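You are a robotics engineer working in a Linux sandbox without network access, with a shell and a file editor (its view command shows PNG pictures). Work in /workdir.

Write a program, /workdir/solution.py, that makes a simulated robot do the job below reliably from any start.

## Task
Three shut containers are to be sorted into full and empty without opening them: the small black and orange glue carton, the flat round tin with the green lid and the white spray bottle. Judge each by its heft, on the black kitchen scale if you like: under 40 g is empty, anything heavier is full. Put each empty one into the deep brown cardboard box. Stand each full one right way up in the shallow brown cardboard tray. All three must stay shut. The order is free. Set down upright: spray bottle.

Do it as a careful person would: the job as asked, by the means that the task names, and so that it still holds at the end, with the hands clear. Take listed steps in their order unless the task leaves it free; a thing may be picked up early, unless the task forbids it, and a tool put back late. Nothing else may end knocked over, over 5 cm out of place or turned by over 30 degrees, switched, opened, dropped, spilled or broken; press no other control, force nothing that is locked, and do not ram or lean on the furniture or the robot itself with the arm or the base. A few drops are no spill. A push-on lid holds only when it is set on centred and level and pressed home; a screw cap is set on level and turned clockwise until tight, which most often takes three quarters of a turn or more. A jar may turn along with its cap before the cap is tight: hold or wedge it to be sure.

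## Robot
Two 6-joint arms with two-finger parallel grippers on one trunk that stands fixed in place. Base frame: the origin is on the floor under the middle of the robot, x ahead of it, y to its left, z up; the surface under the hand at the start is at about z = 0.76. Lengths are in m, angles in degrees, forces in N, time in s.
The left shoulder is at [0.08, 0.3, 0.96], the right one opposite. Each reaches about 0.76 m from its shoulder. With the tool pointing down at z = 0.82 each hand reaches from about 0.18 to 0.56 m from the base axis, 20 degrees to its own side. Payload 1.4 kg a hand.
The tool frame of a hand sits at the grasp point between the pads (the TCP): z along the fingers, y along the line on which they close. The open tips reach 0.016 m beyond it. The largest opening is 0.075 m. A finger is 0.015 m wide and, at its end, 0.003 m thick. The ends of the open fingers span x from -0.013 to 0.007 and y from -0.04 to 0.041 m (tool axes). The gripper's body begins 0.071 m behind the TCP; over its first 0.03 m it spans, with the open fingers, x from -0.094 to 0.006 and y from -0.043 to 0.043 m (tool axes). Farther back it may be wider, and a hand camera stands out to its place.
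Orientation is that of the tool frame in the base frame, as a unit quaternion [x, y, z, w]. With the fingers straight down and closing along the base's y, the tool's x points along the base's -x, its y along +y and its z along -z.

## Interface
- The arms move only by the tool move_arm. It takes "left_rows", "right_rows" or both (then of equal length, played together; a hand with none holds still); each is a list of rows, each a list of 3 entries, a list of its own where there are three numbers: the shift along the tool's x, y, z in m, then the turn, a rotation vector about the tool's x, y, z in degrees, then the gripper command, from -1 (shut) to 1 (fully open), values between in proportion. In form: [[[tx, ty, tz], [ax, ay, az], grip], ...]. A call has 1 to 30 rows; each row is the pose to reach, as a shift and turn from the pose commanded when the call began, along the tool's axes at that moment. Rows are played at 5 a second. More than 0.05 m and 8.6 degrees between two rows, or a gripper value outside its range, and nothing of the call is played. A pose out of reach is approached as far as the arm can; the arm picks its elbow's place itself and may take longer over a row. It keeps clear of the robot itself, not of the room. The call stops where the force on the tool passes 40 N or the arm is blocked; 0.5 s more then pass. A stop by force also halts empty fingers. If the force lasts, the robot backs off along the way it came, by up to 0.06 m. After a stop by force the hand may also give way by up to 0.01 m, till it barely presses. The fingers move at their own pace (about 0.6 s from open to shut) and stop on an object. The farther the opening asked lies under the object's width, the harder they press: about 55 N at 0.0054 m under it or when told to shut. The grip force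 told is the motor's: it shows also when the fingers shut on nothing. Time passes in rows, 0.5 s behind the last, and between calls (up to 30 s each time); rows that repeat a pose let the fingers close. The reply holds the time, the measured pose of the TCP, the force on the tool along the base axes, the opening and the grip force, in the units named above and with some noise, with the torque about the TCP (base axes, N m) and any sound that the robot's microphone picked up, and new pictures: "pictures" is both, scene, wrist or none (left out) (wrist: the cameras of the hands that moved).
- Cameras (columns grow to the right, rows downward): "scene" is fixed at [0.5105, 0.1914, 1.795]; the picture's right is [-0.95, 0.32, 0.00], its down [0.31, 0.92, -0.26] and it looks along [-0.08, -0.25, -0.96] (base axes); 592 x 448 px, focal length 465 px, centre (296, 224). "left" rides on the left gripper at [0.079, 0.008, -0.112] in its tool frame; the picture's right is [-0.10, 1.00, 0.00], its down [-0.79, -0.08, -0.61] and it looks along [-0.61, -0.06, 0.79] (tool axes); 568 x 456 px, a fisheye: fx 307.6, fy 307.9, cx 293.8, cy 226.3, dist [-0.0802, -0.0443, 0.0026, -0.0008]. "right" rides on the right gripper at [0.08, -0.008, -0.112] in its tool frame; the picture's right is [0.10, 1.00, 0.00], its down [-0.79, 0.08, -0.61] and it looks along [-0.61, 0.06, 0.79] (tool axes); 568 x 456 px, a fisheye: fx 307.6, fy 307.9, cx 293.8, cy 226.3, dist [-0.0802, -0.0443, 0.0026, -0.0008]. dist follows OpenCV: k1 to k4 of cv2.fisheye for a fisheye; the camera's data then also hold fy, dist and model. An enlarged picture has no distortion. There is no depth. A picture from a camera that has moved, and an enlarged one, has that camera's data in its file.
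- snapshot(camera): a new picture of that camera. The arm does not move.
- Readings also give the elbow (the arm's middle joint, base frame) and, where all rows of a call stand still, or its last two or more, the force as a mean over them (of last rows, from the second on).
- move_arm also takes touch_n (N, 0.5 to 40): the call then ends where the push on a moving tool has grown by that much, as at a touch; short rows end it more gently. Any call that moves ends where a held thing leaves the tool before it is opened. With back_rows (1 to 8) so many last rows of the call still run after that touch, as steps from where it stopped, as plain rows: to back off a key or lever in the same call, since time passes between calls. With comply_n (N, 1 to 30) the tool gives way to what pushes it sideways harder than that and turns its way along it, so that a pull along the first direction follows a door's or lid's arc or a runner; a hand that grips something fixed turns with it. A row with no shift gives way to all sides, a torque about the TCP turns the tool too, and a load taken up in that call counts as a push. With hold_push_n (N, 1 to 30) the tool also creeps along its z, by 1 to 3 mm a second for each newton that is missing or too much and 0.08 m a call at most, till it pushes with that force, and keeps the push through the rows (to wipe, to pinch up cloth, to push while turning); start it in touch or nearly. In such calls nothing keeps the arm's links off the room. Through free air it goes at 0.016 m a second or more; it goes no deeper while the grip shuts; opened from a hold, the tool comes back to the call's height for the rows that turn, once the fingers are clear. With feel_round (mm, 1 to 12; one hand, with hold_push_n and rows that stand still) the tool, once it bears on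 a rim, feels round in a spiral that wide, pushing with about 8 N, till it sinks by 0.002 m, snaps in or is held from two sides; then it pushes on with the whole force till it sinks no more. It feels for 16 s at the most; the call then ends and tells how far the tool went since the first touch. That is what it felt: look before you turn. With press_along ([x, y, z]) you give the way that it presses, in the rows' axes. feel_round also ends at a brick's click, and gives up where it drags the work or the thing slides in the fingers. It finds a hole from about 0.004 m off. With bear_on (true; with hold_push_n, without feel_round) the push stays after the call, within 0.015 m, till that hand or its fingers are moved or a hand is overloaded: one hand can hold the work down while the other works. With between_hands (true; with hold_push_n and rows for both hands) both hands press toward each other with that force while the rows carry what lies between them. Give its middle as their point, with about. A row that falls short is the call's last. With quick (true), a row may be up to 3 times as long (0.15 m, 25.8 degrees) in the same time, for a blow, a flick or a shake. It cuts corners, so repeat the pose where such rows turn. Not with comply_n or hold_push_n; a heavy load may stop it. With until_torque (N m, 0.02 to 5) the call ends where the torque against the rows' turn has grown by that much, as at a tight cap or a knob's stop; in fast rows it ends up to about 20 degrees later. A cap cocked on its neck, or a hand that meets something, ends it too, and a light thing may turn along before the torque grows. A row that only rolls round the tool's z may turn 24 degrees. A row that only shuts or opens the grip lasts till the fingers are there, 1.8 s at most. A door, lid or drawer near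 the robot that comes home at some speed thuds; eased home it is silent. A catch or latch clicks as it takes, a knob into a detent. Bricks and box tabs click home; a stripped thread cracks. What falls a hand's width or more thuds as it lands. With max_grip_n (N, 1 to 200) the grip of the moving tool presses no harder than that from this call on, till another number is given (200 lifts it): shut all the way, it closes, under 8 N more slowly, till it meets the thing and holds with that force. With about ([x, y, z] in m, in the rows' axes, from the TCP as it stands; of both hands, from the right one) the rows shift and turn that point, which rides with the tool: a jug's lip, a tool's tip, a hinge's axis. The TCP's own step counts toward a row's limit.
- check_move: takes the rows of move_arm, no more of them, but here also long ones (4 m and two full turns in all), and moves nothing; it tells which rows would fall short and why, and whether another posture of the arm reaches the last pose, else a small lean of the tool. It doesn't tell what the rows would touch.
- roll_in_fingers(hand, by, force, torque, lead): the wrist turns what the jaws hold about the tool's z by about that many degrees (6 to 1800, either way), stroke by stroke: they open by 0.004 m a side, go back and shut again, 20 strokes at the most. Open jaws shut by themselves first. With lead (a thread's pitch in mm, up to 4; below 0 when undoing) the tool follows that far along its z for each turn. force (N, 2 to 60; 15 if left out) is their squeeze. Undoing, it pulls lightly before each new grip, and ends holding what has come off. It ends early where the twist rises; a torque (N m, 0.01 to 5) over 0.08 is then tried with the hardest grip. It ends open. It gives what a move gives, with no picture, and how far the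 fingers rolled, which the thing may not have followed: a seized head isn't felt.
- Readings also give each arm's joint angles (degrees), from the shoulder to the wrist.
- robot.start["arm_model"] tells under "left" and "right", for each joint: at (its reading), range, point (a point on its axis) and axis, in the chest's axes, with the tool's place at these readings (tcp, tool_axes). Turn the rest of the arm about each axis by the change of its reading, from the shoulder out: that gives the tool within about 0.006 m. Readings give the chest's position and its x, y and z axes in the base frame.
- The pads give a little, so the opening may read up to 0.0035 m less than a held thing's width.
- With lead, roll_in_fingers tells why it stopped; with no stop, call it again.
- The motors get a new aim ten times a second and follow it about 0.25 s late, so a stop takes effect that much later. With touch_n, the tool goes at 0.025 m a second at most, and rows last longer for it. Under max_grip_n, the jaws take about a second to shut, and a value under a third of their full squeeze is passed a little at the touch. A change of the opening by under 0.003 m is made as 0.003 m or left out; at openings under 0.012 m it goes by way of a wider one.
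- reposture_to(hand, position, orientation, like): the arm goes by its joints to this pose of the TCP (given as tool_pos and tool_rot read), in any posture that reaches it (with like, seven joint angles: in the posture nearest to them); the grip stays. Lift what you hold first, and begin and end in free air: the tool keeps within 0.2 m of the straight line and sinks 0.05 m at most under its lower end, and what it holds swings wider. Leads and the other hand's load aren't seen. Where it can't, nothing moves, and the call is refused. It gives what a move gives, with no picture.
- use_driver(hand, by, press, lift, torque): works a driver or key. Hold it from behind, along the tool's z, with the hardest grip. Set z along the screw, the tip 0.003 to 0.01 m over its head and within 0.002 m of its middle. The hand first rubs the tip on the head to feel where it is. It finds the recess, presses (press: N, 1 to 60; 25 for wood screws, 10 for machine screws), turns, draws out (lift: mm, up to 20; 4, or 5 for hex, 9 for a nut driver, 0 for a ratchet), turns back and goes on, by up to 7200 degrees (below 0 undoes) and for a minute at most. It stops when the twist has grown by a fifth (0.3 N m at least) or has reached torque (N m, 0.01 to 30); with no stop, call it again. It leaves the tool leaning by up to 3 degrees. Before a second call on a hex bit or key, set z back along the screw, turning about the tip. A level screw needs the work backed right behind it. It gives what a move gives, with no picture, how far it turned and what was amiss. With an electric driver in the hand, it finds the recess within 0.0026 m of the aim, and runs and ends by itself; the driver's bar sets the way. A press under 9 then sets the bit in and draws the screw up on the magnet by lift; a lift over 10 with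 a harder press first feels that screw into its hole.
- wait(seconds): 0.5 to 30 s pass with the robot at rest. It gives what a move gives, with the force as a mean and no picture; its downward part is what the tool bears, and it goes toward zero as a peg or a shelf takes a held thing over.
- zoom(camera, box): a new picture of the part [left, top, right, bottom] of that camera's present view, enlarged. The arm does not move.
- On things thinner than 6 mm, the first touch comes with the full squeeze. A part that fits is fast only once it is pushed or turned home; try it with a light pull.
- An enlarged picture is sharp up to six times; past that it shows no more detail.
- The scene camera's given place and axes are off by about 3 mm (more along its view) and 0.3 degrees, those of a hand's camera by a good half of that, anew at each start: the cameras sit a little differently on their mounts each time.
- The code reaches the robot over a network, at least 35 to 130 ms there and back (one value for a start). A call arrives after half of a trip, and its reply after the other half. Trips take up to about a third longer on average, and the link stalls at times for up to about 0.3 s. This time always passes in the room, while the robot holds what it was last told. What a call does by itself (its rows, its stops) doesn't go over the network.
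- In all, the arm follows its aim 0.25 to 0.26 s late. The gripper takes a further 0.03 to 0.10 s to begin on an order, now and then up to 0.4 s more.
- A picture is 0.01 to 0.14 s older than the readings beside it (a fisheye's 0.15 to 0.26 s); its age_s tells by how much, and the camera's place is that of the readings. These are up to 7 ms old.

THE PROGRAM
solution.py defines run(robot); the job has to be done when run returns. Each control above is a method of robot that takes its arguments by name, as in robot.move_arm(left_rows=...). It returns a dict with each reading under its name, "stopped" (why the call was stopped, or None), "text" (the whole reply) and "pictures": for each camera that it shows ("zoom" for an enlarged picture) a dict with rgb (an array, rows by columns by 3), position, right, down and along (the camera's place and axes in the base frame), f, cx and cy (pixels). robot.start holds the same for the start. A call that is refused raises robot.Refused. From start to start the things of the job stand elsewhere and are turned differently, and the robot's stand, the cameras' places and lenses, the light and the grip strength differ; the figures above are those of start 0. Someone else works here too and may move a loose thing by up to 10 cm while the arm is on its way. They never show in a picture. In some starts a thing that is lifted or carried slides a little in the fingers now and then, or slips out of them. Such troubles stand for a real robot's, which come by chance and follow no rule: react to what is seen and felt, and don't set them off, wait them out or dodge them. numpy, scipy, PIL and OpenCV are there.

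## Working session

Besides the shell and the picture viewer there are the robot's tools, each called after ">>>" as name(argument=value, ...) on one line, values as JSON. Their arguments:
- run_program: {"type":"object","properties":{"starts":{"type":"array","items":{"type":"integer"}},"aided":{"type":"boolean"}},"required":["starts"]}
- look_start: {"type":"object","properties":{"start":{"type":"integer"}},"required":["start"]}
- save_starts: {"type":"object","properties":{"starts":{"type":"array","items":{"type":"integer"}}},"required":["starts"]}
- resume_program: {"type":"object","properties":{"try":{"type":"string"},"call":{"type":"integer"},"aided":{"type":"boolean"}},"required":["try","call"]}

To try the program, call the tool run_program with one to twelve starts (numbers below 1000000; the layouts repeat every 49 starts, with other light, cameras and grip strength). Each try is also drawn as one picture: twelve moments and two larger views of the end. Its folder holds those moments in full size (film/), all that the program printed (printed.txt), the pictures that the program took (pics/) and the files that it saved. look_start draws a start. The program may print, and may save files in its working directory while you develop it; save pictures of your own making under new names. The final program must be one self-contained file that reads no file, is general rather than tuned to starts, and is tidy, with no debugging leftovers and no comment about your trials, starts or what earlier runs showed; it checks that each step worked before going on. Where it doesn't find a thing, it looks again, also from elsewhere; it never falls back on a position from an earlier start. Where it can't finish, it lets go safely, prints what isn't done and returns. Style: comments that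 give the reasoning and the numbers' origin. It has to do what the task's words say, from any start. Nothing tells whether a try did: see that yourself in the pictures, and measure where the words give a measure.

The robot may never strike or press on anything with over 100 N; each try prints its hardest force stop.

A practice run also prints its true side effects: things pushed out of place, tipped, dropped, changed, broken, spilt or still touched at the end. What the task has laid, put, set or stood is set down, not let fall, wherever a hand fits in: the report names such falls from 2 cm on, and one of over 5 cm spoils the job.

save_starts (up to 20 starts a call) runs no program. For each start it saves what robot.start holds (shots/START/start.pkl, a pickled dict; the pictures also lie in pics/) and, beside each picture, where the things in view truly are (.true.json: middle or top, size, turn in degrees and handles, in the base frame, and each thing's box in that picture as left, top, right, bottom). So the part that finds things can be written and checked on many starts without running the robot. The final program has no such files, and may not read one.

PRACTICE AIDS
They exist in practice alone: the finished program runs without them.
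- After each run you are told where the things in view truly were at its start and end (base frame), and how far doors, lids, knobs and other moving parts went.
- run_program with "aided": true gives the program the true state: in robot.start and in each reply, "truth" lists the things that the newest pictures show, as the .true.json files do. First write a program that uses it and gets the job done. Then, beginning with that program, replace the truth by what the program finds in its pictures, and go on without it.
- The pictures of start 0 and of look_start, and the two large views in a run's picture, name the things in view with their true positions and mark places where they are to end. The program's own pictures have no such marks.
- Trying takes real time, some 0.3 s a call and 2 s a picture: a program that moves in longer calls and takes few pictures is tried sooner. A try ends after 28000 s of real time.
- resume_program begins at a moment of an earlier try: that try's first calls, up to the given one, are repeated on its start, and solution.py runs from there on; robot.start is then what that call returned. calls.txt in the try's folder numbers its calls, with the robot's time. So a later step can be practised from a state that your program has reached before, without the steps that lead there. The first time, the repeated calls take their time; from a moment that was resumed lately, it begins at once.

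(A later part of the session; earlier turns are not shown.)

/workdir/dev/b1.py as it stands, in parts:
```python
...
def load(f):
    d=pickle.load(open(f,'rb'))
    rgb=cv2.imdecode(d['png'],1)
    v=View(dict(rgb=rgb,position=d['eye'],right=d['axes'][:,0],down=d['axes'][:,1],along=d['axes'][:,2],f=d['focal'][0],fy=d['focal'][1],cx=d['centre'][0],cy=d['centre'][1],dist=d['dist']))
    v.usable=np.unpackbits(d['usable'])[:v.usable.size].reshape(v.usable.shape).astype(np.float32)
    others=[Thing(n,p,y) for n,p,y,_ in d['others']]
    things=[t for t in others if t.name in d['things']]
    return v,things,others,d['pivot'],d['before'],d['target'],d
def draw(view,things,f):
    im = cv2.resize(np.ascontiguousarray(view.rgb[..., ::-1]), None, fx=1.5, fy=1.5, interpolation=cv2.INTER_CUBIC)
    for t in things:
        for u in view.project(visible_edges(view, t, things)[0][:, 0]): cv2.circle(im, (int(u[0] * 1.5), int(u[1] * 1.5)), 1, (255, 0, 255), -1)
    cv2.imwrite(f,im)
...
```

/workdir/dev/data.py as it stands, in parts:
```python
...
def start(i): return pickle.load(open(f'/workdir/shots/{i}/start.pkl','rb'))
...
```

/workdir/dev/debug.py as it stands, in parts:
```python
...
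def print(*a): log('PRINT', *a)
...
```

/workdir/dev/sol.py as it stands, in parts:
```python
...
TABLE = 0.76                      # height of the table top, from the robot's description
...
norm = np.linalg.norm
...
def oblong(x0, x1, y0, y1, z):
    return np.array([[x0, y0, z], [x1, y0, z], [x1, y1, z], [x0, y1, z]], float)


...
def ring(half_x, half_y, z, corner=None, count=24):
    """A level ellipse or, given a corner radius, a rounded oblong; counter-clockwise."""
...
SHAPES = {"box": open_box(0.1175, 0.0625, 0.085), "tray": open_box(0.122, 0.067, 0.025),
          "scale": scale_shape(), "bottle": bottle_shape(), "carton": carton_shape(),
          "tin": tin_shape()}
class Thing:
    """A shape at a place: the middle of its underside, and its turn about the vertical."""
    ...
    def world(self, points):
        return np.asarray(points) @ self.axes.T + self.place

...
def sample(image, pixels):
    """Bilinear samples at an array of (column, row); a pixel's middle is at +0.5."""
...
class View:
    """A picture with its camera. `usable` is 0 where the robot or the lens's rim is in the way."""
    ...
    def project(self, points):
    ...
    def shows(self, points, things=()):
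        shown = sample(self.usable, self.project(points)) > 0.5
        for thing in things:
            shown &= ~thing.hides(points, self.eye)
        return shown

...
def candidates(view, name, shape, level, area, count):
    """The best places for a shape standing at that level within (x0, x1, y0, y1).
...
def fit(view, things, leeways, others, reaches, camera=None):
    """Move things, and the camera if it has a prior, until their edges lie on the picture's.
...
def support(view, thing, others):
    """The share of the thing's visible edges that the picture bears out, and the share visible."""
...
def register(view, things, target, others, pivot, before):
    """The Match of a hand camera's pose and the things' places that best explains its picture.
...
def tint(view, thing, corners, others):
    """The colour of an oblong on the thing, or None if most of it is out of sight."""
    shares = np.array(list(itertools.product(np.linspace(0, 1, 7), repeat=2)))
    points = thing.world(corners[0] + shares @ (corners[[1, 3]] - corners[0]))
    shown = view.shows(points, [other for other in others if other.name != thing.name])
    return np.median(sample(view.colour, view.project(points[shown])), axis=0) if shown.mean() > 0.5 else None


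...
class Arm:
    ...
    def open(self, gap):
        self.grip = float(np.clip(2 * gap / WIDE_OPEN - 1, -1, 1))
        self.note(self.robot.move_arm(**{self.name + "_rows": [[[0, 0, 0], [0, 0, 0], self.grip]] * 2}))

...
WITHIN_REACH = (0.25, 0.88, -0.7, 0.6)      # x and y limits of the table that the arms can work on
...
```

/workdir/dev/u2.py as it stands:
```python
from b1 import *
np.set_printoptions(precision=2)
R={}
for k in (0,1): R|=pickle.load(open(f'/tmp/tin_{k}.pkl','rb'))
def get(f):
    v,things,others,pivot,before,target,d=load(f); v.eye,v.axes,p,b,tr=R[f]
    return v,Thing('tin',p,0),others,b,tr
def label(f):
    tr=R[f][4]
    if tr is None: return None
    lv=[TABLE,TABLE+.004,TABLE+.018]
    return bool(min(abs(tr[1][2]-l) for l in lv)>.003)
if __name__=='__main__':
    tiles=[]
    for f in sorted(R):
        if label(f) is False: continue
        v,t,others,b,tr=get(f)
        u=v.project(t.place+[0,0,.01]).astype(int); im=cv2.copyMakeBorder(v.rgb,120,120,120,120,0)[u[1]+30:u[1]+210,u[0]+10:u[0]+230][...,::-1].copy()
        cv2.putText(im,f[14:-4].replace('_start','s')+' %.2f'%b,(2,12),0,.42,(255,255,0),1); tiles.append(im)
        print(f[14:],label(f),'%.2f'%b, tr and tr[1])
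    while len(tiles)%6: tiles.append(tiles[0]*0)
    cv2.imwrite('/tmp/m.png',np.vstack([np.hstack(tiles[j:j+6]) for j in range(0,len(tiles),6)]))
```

View /tmp/m.png

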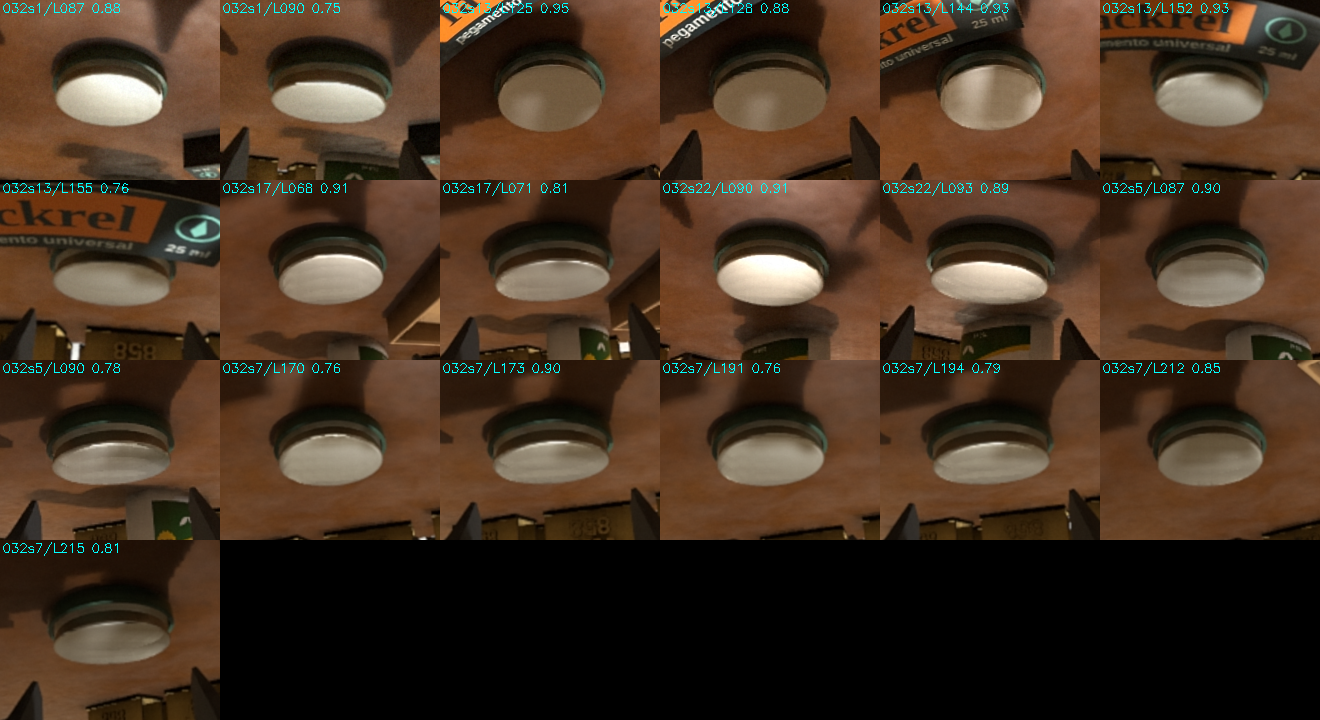

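```bash
cd /workdir/dev; export OMP_NUM_THREADS=1 OPENBLAS_NUM_THREADS=1; cat > u3.py <<'EOF'
from u2 import *
rows=[]
for f in sorted(R):
    v,t,others,b,tr=get(f)
    if b<.5: continue
    P=t.world(np.vstack([ring(r,r,0.019,count=24) for r in (.006,.012,.017,.022)])); sh=v.shows(P,[o for o in others if o.name!='tin'])
    if sh.mean()<.5: continue
    c=sample(v.colour,v.project(P[sh]))
    rows.append((f,label(f),np.r_[np.percentile(c[:,1],[5,20,50]),np.percentile(c[:,0],[10,50]),np.median(c[:,2])]))
U=np.array([r[2] for r in rows if r[1]]); N=np.array([r[2] for r in rows if not r[1]])
print('rg5 rg20 rg50 br10 br50 gb'); print(U); print(len(N)); print(np.percentile(N,[0,5,50,95,100],axis=0))
o=sorted([r for r in rows if not r[1]],key=lambda r:-r[2][1])[:12]
tiles=[]
for r in o:
    print(r[0][14:],r[2]); v,t,others,b,tr=get(r[0])
    u=v.project(t.place+[0,0,.01]).astype(int); tiles.append(cv2.copyMakeBorder(v.rgb,120,120,120,120,0)[u[1]+30:u[1]+210,u[0]+10:u[0]+230][...,::-1])
cv2.imwrite('/tmp/m.png',np.vstack([np.hstack(tiles[j:j+6]) for j in range(0,len(tiles),6)]))
EOF
python3 u3.py
```

```text
rg5 rg20 rg50 br10 br50 gb
[[-0.01  0.03  0.06  5.21  5.38  0.16]
 [ 0.03  0.05  0.08  5.1   5.2   0.18]
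 [ 0.31  0.35  0.41  4.54  4.56  0.47]
 [ 0.3   0.33  0.4   4.54  4.59  0.46]
 [ 0.2   0.23  0.31  4.77  4.89  0.33]
 [ 0.08  0.09  0.11  4.96  5.05  0.18]
 [ 0.11  0.12  0.14  4.88  4.96  0.22]
 [ 0.13  0.14  0.16  4.96  5.08  0.2 ]
 [ 0.16  0.18  0.2   4.89  4.93  0.22]
 [ 0.    0.13  0.18  5.22  5.37  0.18]
 [ 0.16  0.17  0.18  5.1   5.22  0.19]
 [ 0.1   0.11  0.14  4.7   4.94  0.19]
 [ 0.13  0.15  0.17  4.73  4.89  0.2 ]
 [ 0.11  0.11  0.13  4.96  5.02  0.22]
 [ 0.14  0.15  0.16  4.8   4.9   0.24]
 [ 0.11  0.12  0.14  4.91  4.98  0.23]
 [ 0.14  0.15  0.16  4.82  4.92  0.24]
 [ 0.16  0.18  0.22  4.49  4.71  0.29]
 [ 0.17  0.19  0.2   4.57  4.68  0.29]]
185
[[-0.66 -0.63 -0.6   3.42  3.48  0.15]
 [-0.59 -0.54 -0.5   3.58  3.68  0.2 ]
 [-0.45 -0.38 -0.29  3.91  4.36  0.37]
 [-0.24 -0.11  0.01  4.66  4.8   0.57]
 [-0.08  0.08  0.15  4.99  5.06  0.64]]
031_start43/L185.pkl [-0.08  0.08  0.15  4.07  4.2   0.51]
031_start43/L182.pkl [-0.37 -0.04  0.01  4.01  4.09  0.57]
032_start17/L126.pkl [-0.4  -0.05 -0.02  3.61  3.67  0.53]
032_start5/L146.pkl [-0.45 -0.05 -0.    3.42  3.48  0.55]
031_start43/L096.pkl [-0.11 -0.08 -0.01  4.02  4.37  0.32]
031_start43/L108.pkl [-0.11 -0.08 -0.04  3.79  4.04  0.43]
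031_start42/L160.pkl [-0.26 -0.09 -0.04  3.65  3.72  0.59]
031_start35/L124.pkl [-0.27 -0.09 -0.05  3.49  3.55  0.61]
031_start44/L104.pkl [-0.3  -0.1  -0.08  3.99  4.03  0.48]
032_start13/L210.pkl [-0.52 -0.11 -0.08  3.71  3.75  0.55]
031_start42/L157.pkl [-0.37 -0.14 -0.12  3.68  3.74  0.61]
032_start22/L120.pkl [-0.18 -0.15 -0.12  4.27  4.71  0.29]
```

View /tmp/m.png

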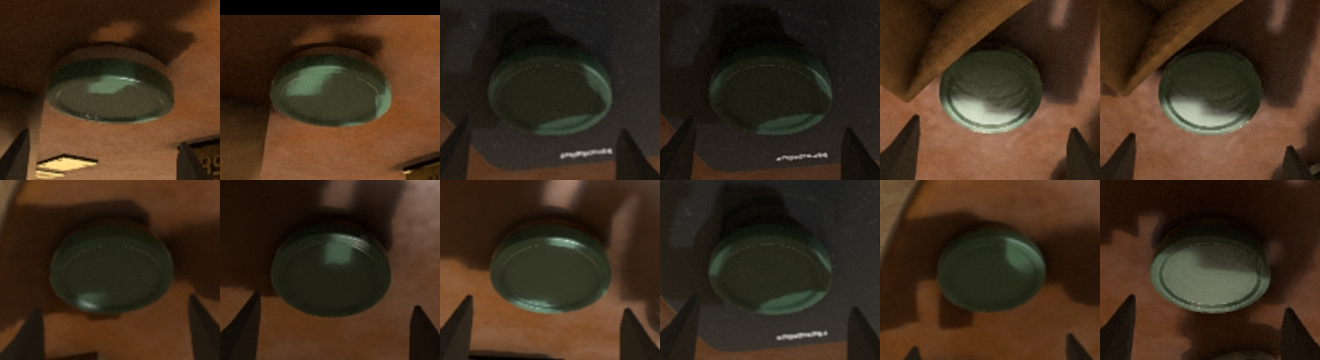

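```bash
cd /workdir/dev; export OMP_NUM_THREADS=1 OPENBLAS_NUM_THREADS=1; cat > u4.py <<'EOF'
from u2 import *
rows=[]
for f in sorted(R):
    v,t,others,b,tr=get(f)
    if b<.5: continue
    c=tint(v,t,oblong(-.016,.016,-.016,.016,.019),others)
    if c is None: continue
    rows.append((f,label(f),c[1]-c[2]))
print(np.sort([r[2] for r in rows if r[1]])); print(np.sort([r[2] for r in rows if not r[1]])[::-1][:20])
EOF
python3 u4.py; cd ..; grep -n -E "SPOILED|sightings|LOSE|LOOKAROUND|PRINT|TAKE" runs/032_start7/log.txt | cut -c1-150 | sed -n 8,75p; ls runs/032_start7/pics | sed -n 30,40p
```

```text
[-0.11 -0.1  -0.09 -0.09 -0.08 -0.08 -0.08 -0.08 -0.07 -0.07 -0.06 -0.06 -0.05 -0.04 -0.03 -0.02 -0.02 -0.01 -0.01]
[-0.34 -0.34 -0.35 -0.36 -0.37 -0.39 -0.4  -0.4  -0.41 -0.41 -0.42 -0.42 -0.42 -0.43 -0.43 -0.44 -0.45 -0.45 -0.45 -0.46]
25:[ 39  81.1 c 32] TAKE left bottle [ 597.9   98.3 1008.1   -4.7   60. ] gap 0.075 cost 0.0 care 1 bottle skew 0
41:[ 56 109.4 c 34] PRINT Trying again: the bottle has slipped out.
42:[ 56 109.4 c 34] LOSE bottle
44:[ 63 120.8 c 34]    sightings scene scale [(1.61, [482.0, -411.0])]
45:[ 64 120.8 c 35]    sightings scene bottle [(1.87, [588.0, 103.0])]
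49:[ 64 120.8 c 36] TAKE left bottle [ 586.7  103.2 1008.1   -6.    60. ] gap 0.075 cost 1.0 care 1 bottle skew 0
66:[ 81 149.0 c 38] PRINT The bottle weighs about 817 g.
99:[114 173.0 c 38]    sightings scene scale [(1.49, [482.0, -418.0])]
120:[137 198.2 c 40] LOSE bottle
121:[138 198.2 c 40]    sightings scene bottle [(1.78, [516.0, 389.0])]
124:[138 198.2 c 41] TAKE left tin [546.2  11.8 779.3 -50.9  45. ] gap 0.075 cost 1.4 care 1 bottle skew -51
138:[157 241.1 c 43] LOSE tin
139:[157 241.1 c 43] SPOILED
140:[163 252.8 c 43]    sightings scene tin []
142:[163 252.8 c 43] LOOKAROUND ['tin']
144:[165 259.4 c 46]    sightings left tin [(1.89, [532.0, 139.0])]
145:[167 268.8 c 46] TAKE left tin [524.  142.1 779.3 -18.8  45. ] gap 0.075 cost 1.1 care 1 bottle skew -19
156:[181 298.9 c 49] PRINT Trying again: the tin has slipped out.
157:[181 298.9 c 49] LOSE tin
159:[188 312.3 c 49]    sightings scene tin [(1.77, [514.0, 150.0])]
162:[188 312.3 c 50] TAKE left tin [505.5 152.9 779.3 -18.3  45. ] gap 0.075 cost 1.1 care 1 bottle skew -18
171:[199 338.5 c 52] PRINT Trying again: the tin has slipped out.
172:[199 338.5 c 52] LOSE tin
174:[205 351.5 c 53]    sightings scene tin []
176:[205 351.5 c 53] LOOKAROUND ['tin']
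178:[207 358.0 c 55]    sightings left tin [(1.9, [511.0, 151.0])]
179:[209 367.1 c 56] TAKE left tin [504.1 155.9 779.3 -38.3  45. ] gap 0.075 cost 1.4 care 1 bottle skew -38
197:[228 414.0 c 59] LOSE tin
198:[233 423.5 c 60]    sightings scene tin [(2.0, [485.0, 70.0])]
201:[233 423.5 c 60] TAKE right tin [479.6  65.9 780.5  41.1  25. ] gap 0.075 cost 0.4 care 1 bottle skew 41
212:[245 451.3 c 65] PRINT Trying again: the tin has slipped out.
213:[245 451.3 c 65] LOSE tin
214:[246 453.9 c 65] PRINT Trying again: the right arm can't reach along its way.
215:[250 460.8 c 65]    sightings scene tin [(2.0, [486.0, 70.0])]
218:[250 460.8 c 65] TAKE right tin [480.3  68.  780.5  21.   25. ] gap 0.075 cost 0.8 care 1 bottle skew 21
229:[262 487.4 c 70] PRINT Trying again: the tin has slipped out.
230:[262 487.4 c 70] LOSE tin
231:[263 489.4 c 70] PRINT Trying again: the right arm can't reach along its way.
232:[266 496.4 c 70]    sightings scene tin []
234:[266 496.4 c 70] LOOKAROUND ['tin']
236:[269 504.2 c 72]    sightings left tin [(2.0, [482.0, 70.0])]
237:[272 514.1 c 72] TAKE right tin [478.4  64.  780.5  61.2  25. ] gap 0.075 cost 0.8 care 1 bottle skew 61
248:[284 539.7 c 75] PRINT Trying again: the tin has slipped out.
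249:[284 539.7 c 75] LOSE tin
251:[289 550.1 c 76]    sightings scene tin []
253:[289 550.1 c 76] LOOKAROUND ['tin']
255:[292 558.0 c 78]    sightings left tin [(1.19, [654.0, -215.0])]
256:[295 568.1 c 78] TAKE right tin [ 647.6 -220.2  779.9   38.1   38. ] gap 0.075 cost 1.3 care 1 bottle skew 38
257:[298 575.9 c 80] LOSE tin
258:[298 575.9 c 80] PRINT Trying again: the tin isn't where it was.
259:[302 585.9 c 80]    sightings scene tin []
261:[302 585.9 c 80] LOOKAROUND ['tin']
263:[304 591.1 c 82]    sightings right tin [(1.36, [482.0, 75.0])]
264:[306 598.0 c 82] TAKE right tin [480.9  68.6 780.5  81.6  25. ] gap 0.075 cost 1.1 care 1 bottle skew 82
287:[332 648.9 c 94] PRINT The tin weighs 57 g.
288:[336 656.8 c 94]    sightings scene tin [(2.0, [482.0, -414.0])]
292:[336 656.8 c 96] TAKE right tin [ 475.3 -412.3  798.5  -15.1   25. ] gap 0.075 cost 0.4 care 1 bottle skew -15
303:[347 683.3 c101] PRINT Trying again: the tin has slipped out.
304:[347 683.3 c101] LOSE tin
306:[353 692.3 c102]    sightings scene tin [(2.0, [477.0, -413.0])]
309:[353 692.3 c104] TAKE right tin [ 472.3 -412.1  798.   -15.2   10. ] gap 0.075 cost 0.7 care 1 bottle skew -15
330:[376 746.7 c113] TAKE left tin [454.2   2.2 779.3 -26.9  45. ] gap 0.075 cost 1.3 care 1 bottle skew -42
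341:[388 776.9 c117] PRINT Trying again: the tin has slipped out.
342:[388 776.9 c117] LOSE tin
344:[395 789.5 c117]    sightings scene tin [(2.0, [457.0, 14.0])]
347:[395 789.5 c119] TAKE left tin [448.6  14.9 779.3  -5.8  45. ] gap 0.075 cost 1.6 care 1 bottle skew -6
367:[421 850.5 c127]    sightings scene tin [(1.98, [527.0, 289.0])]
371:[421 850.5 c127] PRINT All three are sorted.
023_zoom.png
024_zoom.json
024_zoom.png
027_left.json
027_left.png
030_left.json
030_left.png
033_left.json
033_left.png
038_right.json
038_right.png
```

```bash
cd /workdir; sed -n '201,214p;237,250p;264,276p' runs/032_start7/log.txt | cut -c1-210; grep -n -E "^ *(24[0-6])\b" runs/032_start7/calls.txt | cut -c1-260
```

```text
[233 423.5 c 60] TAKE right tin [479.6  65.9 780.5  41.1  25. ] gap 0.075 cost 0.4 care 1 bottle skew 41
[236 432.0 c 62] look right tin dpose [ 5.6 -4.9 -0.8 -0.4 -0.4] dthing [-0.  -0.1] tray:0.34/0.50 carton:0.88/0.53 bottle:0.65/0.40 tin:0.86/1.00 tin[484.5  70.1 760. ]@0 err[1.5 5.1 0. ]@0
[237 435.8 c 62]    go right [479.6  65.8 840.5  41.1  25. ] miss [-1.2  0.5 -3.9 -0.1 -0.5] load 0.0 heft 0.6 gap 75.0
[238 438.2 c 62]    go right [479.6  65.8 810.5  41.1  25. ] miss [ 0.2  1.   0.7 -0.2  0. ] load 0.0 heft 0.1 gap 75.0
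[239 438.2 c 65] look right tin dpose [-0.7 -0.3  0.5  0.  -0.1] dthing [ 0.2 -1.3] tray:0.23/0.40 carton:0.94/0.63 bottle:0.47/0.25 tin:0.95/1.00 tin[484.7  68.8 760. ]@0 err[1.7 3.8 0. ]@0
[240 442.1 c 65]    go right [479.8  64.5 810.5  41.1  25. ] miss [ 0.5  1.2 -0.2 -0.   0.1] load 0.0 heft 0.0 gap 75.0
[241 444.4 c 65]    go right [479.8  64.5 780.5  41.1  25. ] miss [-0.6  1.9  1.1 -0.2  0.3] load 0.0 heft -0.4 gap 75.0
[242 446.4 c 65]    shut gap 65.6 [479.4  66.3 781.   40.9  25.3]
[243 448.3 c 65]    go right [479.4  66.3 793.   40.9  25.3] miss [-1.1  0.1 -3.5 -0.2 -0.8] load 0.0 heft 1.3 gap 65.6
[243 448.3 c 65] DELIVER scale [ 476.7 -415.8  799.   -18.9   25.3] height 94 care 1 bottle
[244 450.6 c 65] STOPPED stopped in row 6 (right hand): the held thing left the tool; the commanded pose is now the measured one
[245 451.3 c 65] PRINT Trying again: the tin has slipped out.
[245 451.3 c 65] LOSE tin
[246 453.9 c 65] PRINT Trying again: the right arm can't reach along its way.
[272 514.1 c 72] TAKE right tin [478.4  64.  780.5  61.2  25. ] gap 0.075 cost 0.8 care 1 bottle skew 61
[275 522.1 c 74] look right tin dpose [-2.2  0.7  0.2  0.1  0.2] dthing [-2.6  0.8] tray:0.65/0.39 carton:0.92/0.76 tin:0.97/1.00 tin[479.   70.4 760. ]@0 err[2.  4.4 0. ]@0
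[276 525.2 c 74]    go right [475.9  64.7 840.5  61.2  25. ] miss [ 0.2 -1.2  2.2 -0.3  0. ] load 0.0 heft 0.1 gap 75.0
[277 527.3 c 74]    go right [475.9  64.7 810.5  61.2  25. ] miss [-0.5  0.2  0.3  0.   0. ] load 0.0 heft -0.2 gap 75.0
[278 527.3 c 75] look right tin dpose [-0.1  0.2  0.4 -0.1 -0. ] dthing [0.1 0.2] tray:0.62/0.14 carton:0.96/0.82 tin:0.95/1.00 tin[479.1  70.7 760. ]@0 err[2.1 4.7 0. ]@0
[279 530.1 c 75]    go right [476.   64.9 810.5  61.2  25. ] miss [ 0.  -0.8  0.3  0.1 -0.1] load 0.0 heft 0.3 gap 75.0
[280 532.3 c 75]    go right [476.   64.9 780.5  61.2  25. ] miss [-0.1  1.1  1.2  0.   0.2] load 0.0 heft -0.2 gap 75.0
[281 534.2 c 75]    shut gap 65.8 [475.4  65.2 778.   61.   25.1]
[282 536.2 c 75]    go right [475.4  65.2 790.   61.   25.1] miss [-2.1 -2.1 -6.5  0.1 -0.7] load 0.0 heft 0.6 gap 65.8
[282 536.2 c 75] DELIVER scale [ 475.4 -417.8  796.     1.2   25.1] height 94 care 1 bottle
[283 538.9 c 75] STOPPED stopped in row 6 (right hand): the held thing left the tool; the commanded pose is now the measured one
[284 539.7 c 75] PRINT Trying again: the tin has slipped out.
[284 539.7 c 75] LOSE tin
[286 543.5 c 75]    go right [471.6  58.2 935.8  60.9  23.7] miss [-2.5 -1.1 -1.3  0.1 -0.2] load 0.0 heft 0.4 gap 74.6
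[306 598.0 c 82] TAKE right tin [480.9  68.6 780.5  81.6  25. ] gap 0.075 cost 1.1 care 1 bottle skew 82
[309 606.1 c 84] look right tin dpose [-0.8 -2.9 -6.8  0.1 -0.2] dthing [-0.4 -6.4] tray:0.55/0.52 carton:0.90/0.88 bottle:0.67/0.15 tin:0.97/1.00 tin[481.4  68.6 760. ]@0 err[2.4 4.6 0. ]@0
[310 610.1 c 84]    go right [480.5  62.2 840.5  81.6  25. ] miss [ 0.2  0.1 -1.4  0.  -0.3] load 0.0 heft 0.6 gap 74.6
[311 612.5 c 84]    go right [480.5  62.2 810.5  81.6  25. ] miss [-0.3  1.1 -0.1  0.1  0.1] load 0.0 heft -0.2 gap 74.6
[312 612.5 c 86] look right tin dpose [ 0.8  0.1  1.1 -0.1  0. ] dthing [ 2.3 -1. ] tray:0.72/0.27 carton:0.86/0.90 tin:1.00/1.00 tin[483.8  67.7 760. ]@0 err[4.8 3.7 0. ]@0
[313 615.3 c 86]    go right [482.8  61.2 810.5  81.6  25. ] miss [-0.4 -0.3  1.  -0.1 -0. ] load 0.0 heft -0.1 gap 74.6
[314 617.4 c 86]    go right [482.8  61.2 780.5  81.6  25. ] miss [-0.8 -0.4 -1.1 -0.1 -0. ] load 0.0 heft -0.2 gap 74.6
[315 619.4 c 86]    shut gap 65.6 [481.7  61.3 779.5  81.9  25.1]
[316 621.4 c 86]    go right [481.7  61.3 791.5  81.9  25.1] miss [-1.5 -1.4 -4.3 -0.  -0.5] load 0.0 heft 0.9 gap 65.6
[316 621.4 c 86] DELIVER scale [ 475.9 -420.1  797.5   21.6   25.1] height 94 care 1 bottle
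[319 628.9 c 86] survey box:0.93/1.00 tray:0.96/0.88 scale:0.94/0.69 carton:0.94/1.00 bottle:0.80/1.00 tin:0.00/0.00
[319 628.9 c 86]       tin[ 478.4 -417.3  869. ]@-60 err[ 0.4  1.7 -3. ]@-0
[320 628.9 c 88] look right scale dpose [1.9 0.6 2.5 0.3 1.1] dthing [-0.8 -1. ] box:0.86/0.67 tray:0.59/0.82 scale:0.99/0.55 bottle:0.77/0.44 tin:0.28/0.72 scale[ 481.2 -418.6  760. ]@-0 err[1.2 1.4 0. ]@-0
240:240 442.1 s move_arm
241:241 444.4 s move_arm
242:242 446.4 s move_arm
243:243 448.3 s move_arm
244:244 450.6 s move_arm
245:245 451.3 s reposture_to
246:246 453.9 s move_arm
```

```bash
cd /workdir/dev; export OMP_NUM_THREADS=1 OPENBLAS_NUM_THREADS=1; cat > u5.py <<'EOF'
import re,json,os
from b1 import *
np.set_printoptions(precision=2)
def pic(f):
    j=json.load(open(f[:-4]+'.json')); j['rgb']=cv2.imread(f)[...,::-1].copy(); return j
for run in sorted(glob.glob('/workdir/runs/032_*')):
    print(run[14:], [l[:60] for l in open(run+'/log.txt') if 'SPOILED' in l or ('sightings' in l and 'tin' in l)][1:4])
print(json.load(open(glob.glob('/workdir/runs/032_start7/pics/*scene.json')[0])))
print([f[-13:-10] for f in sorted(glob.glob('/workdir/runs/032_start7/pics/*scene.png'))])
print([f[-13:-10] for f in sorted(glob.glob('/workdir/runs/032_start7/o*scene.jpg'))])
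EOF
python3 u5.py
```

```text
032_start1 ['[ 14  13.8 c  2]    sightings scene tray [(1.72, [423.0, -24', '[ 15  13.8 c  4]    sightings scene scale [(1.79, [476.0, -4', '[ 16  13.8 c  5]    sightings scene bottle [(1.82, [611.0, 6']
032_start13 ['[ 12  15.3 c  2]    sightings scene tray [(1.81, [458.0, 315', '[ 13  15.3 c  4]    sightings scene scale [(1.52, [481.0, -4', '[ 14  15.3 c  5]    sightings scene bottle [(1.6, [577.0, 77']
032_start17 ['[ 17  15.5 c  2]    sightings scene tray [(1.88, [469.0, 241', '[ 18  15.5 c  4]    sightings scene scale [(1.82, [479.0, -4', '[ 19  15.5 c  5]    sightings scene bottle [(1.84, [617.0, 7']
032_start22 ['[ 15  15.4 c  2]    sightings scene tray [(1.91, [496.0, 403', '[ 18  15.4 c  4]    sightings scene scale [(1.86, [483.0, -4', '[ 19  15.4 c  5]    sightings scene bottle [(1.87, [585.0, 1']
032_start5 ['[ 16  15.0 c  2]    sightings scene tray [(1.88, [508.0, 302', '[ 17  15.0 c  4]    sightings scene scale [(1.63, [531.0, -4', '[ 18  15.0 c  5]    sightings scene bottle [(1.83, [674.0, 4']
032_start7 ['[ 17  14.8 c  2]    sightings scene tray [(1.85, [520.0, 357', '[ 18  14.8 c  4]    sightings scene scale [(1.58, [482.0, -4', '[ 19  14.8 c  5]    sightings scene bottle [(1.81, [599.0, 9']
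{'position': [0.6352, 0.0977, 1.83], 'right': [-0.0845, 0.9964, 0.0], 'down': [0.9537, 0.0808, -0.2897], 'along': [-0.2887, -0.0245, -0.9571], 'f': 554.4, 'cx': 296.0, 'cy': 224.0, 'age_s': 0.084}
['000', '011', '048', '077', '134', '160', '176', '188', '216', '236', '255', '265', '283', '301', '325', '339', '357', '373', '391', '404', '415', '434', '447', '460']
['021', '039', '064', '114', '138', '151', '163', '188', '205', '222', '233', '250', '266', '289', '302', '319', '336', '353', '365', '376', '395', '407', '421']
```

```bash
cd /workdir/dev; export OMP_NUM_THREADS=1 OPENBLAS_NUM_THREADS=1; cat > u5.py <<'EOF'
import re,json,os
from u2 import *
def pic(f):
    j=json.load(open(f[:-4]+'.json')); j['rgb']=cv2.imread(f)[...,::-1].copy(); return j
done=set(); tiles=[]
for f in sorted(R):
    if not label(f): continue
    run=os.path.dirname(f); n=int(f[-7:-4])
    os_=[int(g[-13:-10]) for g in sorted(glob.glob(run+'/o*scene.jpg'))]; ps=sorted(glob.glob(run+'/pics/*scene.png'))[1:]
    k=max(i for i,m in enumerate(os_) if m<n)
    if (run,k) in done: continue
    done.add((run,k)); v=View(pic(ps[k])); p=R[f][2]
    out=[]
    for r,(s,t) in enumerate(candidates(v,'tin',SHAPES['tin'],TABLE,WITHIN_REACH,4)):
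        t=fit(v,[t],[.01],[],(3,2,2))[0][0]; c=tint(v,t,SHAPES['tin'].tints[0][0],[])
        out.append(('*' if norm(t.place-p)<.015 else ' ')+'%.2f/%.2f %s'%(s,support(v,t,[])[0],c))
    print(f[14:],*out)
    u=v.project(p).astype(int); tiles.append(cv2.resize(v.rgb[u[1]-30:u[1]+30,u[0]-30:u[0]+30,::-1],None,fx=3,fy=3,interpolation=cv2.INTER_CUBIC))
while len(tiles)%5: tiles.append(tiles[0]*0)
cv2.imwrite('/tmp/m.png',np.vstack([np.hstack(tiles[j:j+5]) for j in range(0,len(tiles),5)]))
EOF
python3 u5.py
```

```text
032_start1/L087.pkl *1.00/1.00 [5.37 0.11 0.16]  0.58/0.44 [5.03 0.43 0.74]  0.57/0.58 [ 4.81 -0.05  0.22]  0.57/0.37 [5.19 0.36 0.74]
032_start13/L125.pkl *1.00/0.95 [5.02 0.12 0.19] *0.78/0.20 [5.03 0.1  0.19]  0.72/0.42 [4.34 0.05 0.14]  0.63/0.41 [4.94 0.23 0.19]
032_start13/L144.pkl  0.77/0.65 [4.38 0.21 0.32]  0.68/0.66 [4.46 0.18 0.28]  0.64/0.38 [3.94 0.13 0.12]  0.63/0.39 [4.94 0.23 0.19]
032_start13/L152.pkl *1.00/0.92 [4.94 0.12 0.21] *0.79/0.32 [4.96 0.12 0.21]  0.68/0.53 [4.5  0.05 0.18]  0.63/0.42 [4.93 0.23 0.19]
032_start17/L068.pkl *1.00/0.87 [5.31 0.2  0.18] *0.66/0.23 [5.33 0.19 0.17]  0.60/0.43 [5.06 0.54 0.78]  0.58/0.43 [4.06 0.27 0.14]
032_start22/L090.pkl *1.00/0.62 [5.14 0.11 0.18]  0.71/0.66 [4.32 0.56 0.49]  0.66/0.66 [5.03 0.14 0.19]  0.63/0.54 [4.84 0.43 0.75]
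032_start5/L087.pkl *1.00/0.85 [5.5  0.03 0.12] *0.66/0.49 [5.49 0.03 0.11]  0.57/0.25 [5.35 0.17 0.75]  0.57/0.63 [4.17 0.17 0.19]
032_start7/L170.pkl *1.00/0.50 [5.52 0.02 0.08]  0.64/0.63 [5.36 0.05 0.12]  0.61/0.57 [5.17 0.09 0.16]  0.59/0.43 [3.78 0.14 0.15]
032_start7/L191.pkl *1.00/0.72 [5.5  0.03 0.11]  0.62/0.64 [5.36 0.05 0.12]  0.61/0.57 [5.18 0.09 0.16]  0.61/0.31 [3.79 0.13 0.16]
032_start7/L212.pkl *1.00/0.75 [5.49 0.03 0.1 ]  0.63/0.63 [5.36 0.05 0.12]  0.60/0.54 [5.18 0.09 0.15]  0.60/0.44 [3.79 0.13 0.16]
```

View /tmp/m.png

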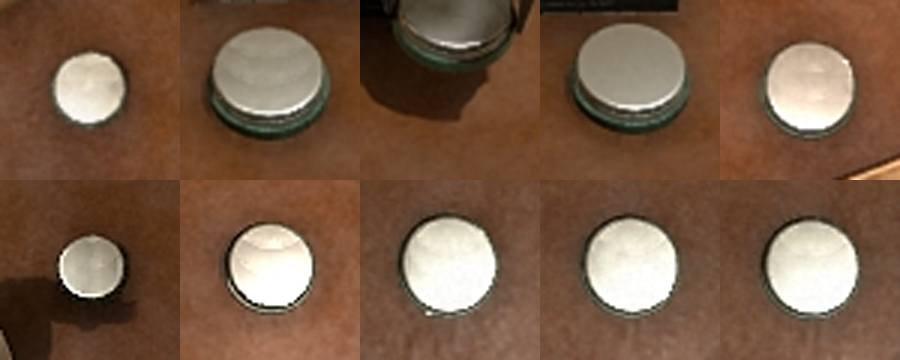

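```bash
cd /workdir/dev; export OMP_NUM_THREADS=1 OPENBLAS_NUM_THREADS=1; ls ../shots/0 ../shots/0/pics; cat > u6.py <<'EOF'
import json,os
from b1 import *
np.set_printoptions(precision=2)
rows=[]
for s in range(60):
    st=pickle.load(open(f'/workdir/shots/{s}/start.pkl','rb')); v=View(st['pictures']['scene'])
    tr=json.load(open(glob.glob(f'/workdir/shots/{s}/pics/*scene.true.json')[0]))
    tr=tr if isinstance(tr,list) else tr.get('things',tr)
    t=[a for a in tr if a['name']=='tin lid']
    if not t: print(s,'hidden'); continue
    t=Thing('tin',[*t[0]['centre'][:2],TABLE],0); t=fit(v,[t],[.01],[],(4,3,2,2))[0][0]
    b=support(v,t,[])[0]; c=tint(v,t,SHAPES['tin'].tints[0][0],[])
    if b>.7: rows.append((s,*c,c[1]-c[2],b))
R=np.array(rows); print(len(R)); print(R[np.argsort(-R[:,4])[:10]]); print(np.percentile(R,[0,50,100],axis=0))
EOF
python3 u6.py
```

```text
../shots/0:
pics
start.pkl

../shots/0/pics:
000_left.json
000_left.png
000_left.true.json
000_right.json
000_right.png
000_right.true.json
000_scene.json
000_scene.png
000_scene.true.json
58
[[ 8.    5.5  -0.11  0.03 -0.14  1.  ]
 [ 3.    5.15 -0.01  0.16 -0.17  1.  ]
 [43.    5.29 -0.1   0.13 -0.23  1.  ]
 [20.    4.99 -0.07  0.19 -0.26  0.94]
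 [11.    4.85 -0.24  0.05 -0.29  1.  ]
 [57.    4.87 -0.13  0.2  -0.33  1.  ]
 [36.    4.99 -0.14  0.2  -0.34  1.  ]
 [35.    5.02 -0.13  0.24 -0.37  1.  ]
 [18.    4.92 -0.17  0.2  -0.37  1.  ]
 [45.    5.16 -0.22  0.16 -0.38  1.  ]]
[[ 0.    4.43 -0.66  0.03 -0.93  0.75]
 [29.5   4.68 -0.38  0.25 -0.66  1.  ]
 [59.    5.5  -0.01  0.4  -0.14  1.  ]]
```

```bash
cd /workdir/dev; export OMP_NUM_THREADS=1 OPENBLAS_NUM_THREADS=1; sed -n '253,255p' ../runs/032_start7/log.txt | cut -c1-200; ls ../runs/032_start7/L29*; cat > u7.py <<'EOF'
from b1 import *
np.set_printoptions(precision=2)
f=glob.glob('/workdir/runs/032_start7/L29[12].pkl')[0]
v,things,others,pivot,before,target,d=load(f)
v=register(v,things,target,others,pivot,before).view
for s,t in candidates(v,'tin',SHAPES['tin'],TABLE,WITHIN_REACH,6):
    t=fit(v,[t],[.01],others,(3,2,2))[0][0]; print(t.place,'%.2f'%s,support(v,t,others),tint(v,t,SHAPES['tin'].tints[0][0],others))
cv2.imwrite('/tmp/m.png',v.rgb[...,::-1])
EOF
python3 u7.py
```

```text
[289 550.1 c 76] LOOKAROUND ['tin']
[292 558.0 c 77] look left None dpose [ 0.1  0.1 -0.2 -0.  -0. ] dthing None box:0.50/0.73 tray:0.77/0.50 scale:1.00/0.52 carton:0.70/1.00 
[292 558.0 c 78]    sightings left tin [(1.19, [654.0, -215.0])]
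../runs/032_start7/L292.pkl
../runs/032_start7/L298.pkl
[0.48 0.07 0.76] 1.00 (np.float64(0.2919969091311226), np.float64(0.9999999955024298)) [ 4.52 -0.48  0.34]
[0.68 0.37 0.76] 0.63 (np.float64(0.3783104030795772), np.float64(0.9999999954624229)) [4.73 0.3  0.24]
[0.48 0.08 0.76] 0.54 (np.float64(0.2139851350075279), np.float64(0.9999999955103466)) [ 4.51 -0.48  0.34]
[ 0.65 -0.22  0.76] 0.53 (np.float64(0.6575325803286637), np.float64(0.3886117518265462)) None
[ 0.29 -0.34  0.76] 0.53 (np.float64(0.5179833488362873), np.float64(0.8551952757835278)) [4.78 0.39 0.39]
[0.47 0.07 0.76] 0.51 (np.float64(0.07782654871825784), np.float64(0.9999999955103466)) [ 4.51 -0.46  0.33]
```

View /tmp/m.png

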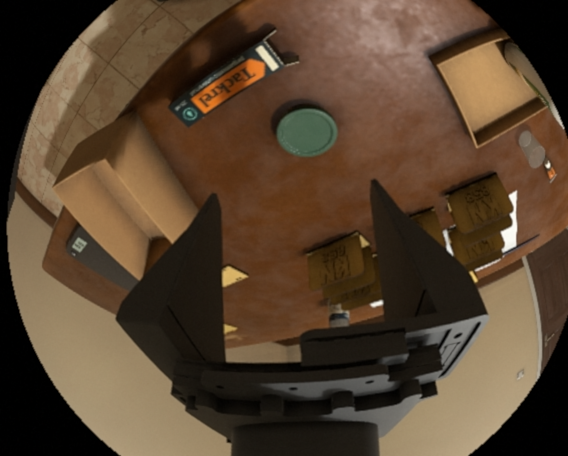

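```bash
cd /workdir/dev; export OMP_NUM_THREADS=1 OPENBLAS_NUM_THREADS=1; cat >> u7.py <<'EOF'
s,t=candidates(v,'tin',SHAPES['tin'],TABLE,WITHIN_REACH,1)[0]
t2=fit(v,[t],[.01],others,(3,2,2))[0][0]
print(t.place*1000,t2.place*1000,v.eye, d['truth'].get('tin'))
for o in others: print(o.name,o.place*1000,np.degrees(o.yaw), d['truth'].get(o.name))
draw(v,others+[t2],'/tmp/m.png'); im=cv2.imread('/tmp/m.png'); cv2.imwrite('/tmp/m.png',cv2.resize(im[20:400,60:852],None,fx=1.6,fy=1.6,interpolation=cv2.INTER_CUBIC))
EOF
python3 u7.py | tail -6
```

```text
[478.75  66.25 760.  ] [479.52  66.29 760.  ] [0.32 0.16 1.04] ('tin', array([0.48, 0.06, 0.76]), 0.0, False)
box [ 420.24 -166.55  760.  ] 157.87849384606125 ('box', array([ 0.42, -0.17,  0.76]), -0.3839724354387525, False)
tray [520.11 357.1  760.  ] 96.89015973759578 ('tray', array([0.52, 0.35, 0.76]), 1.6755160819145565, False)
scale [ 482.04 -417.62  760.  ] 359.9999963892787 ('scale', array([ 0.48, -0.42,  0.76]), 0.0, False)
carton [380.32  41.15 760.  ] 266.25371409047506 ('carton', array([0.38, 0.04, 0.76]), -1.6406094968746698, False)
bottle [516.02 389.15 764.  ] 50.3196952482658 ('bottle', array([0.51, 0.39, 0.76]), 0.8901179185171081, False)
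```

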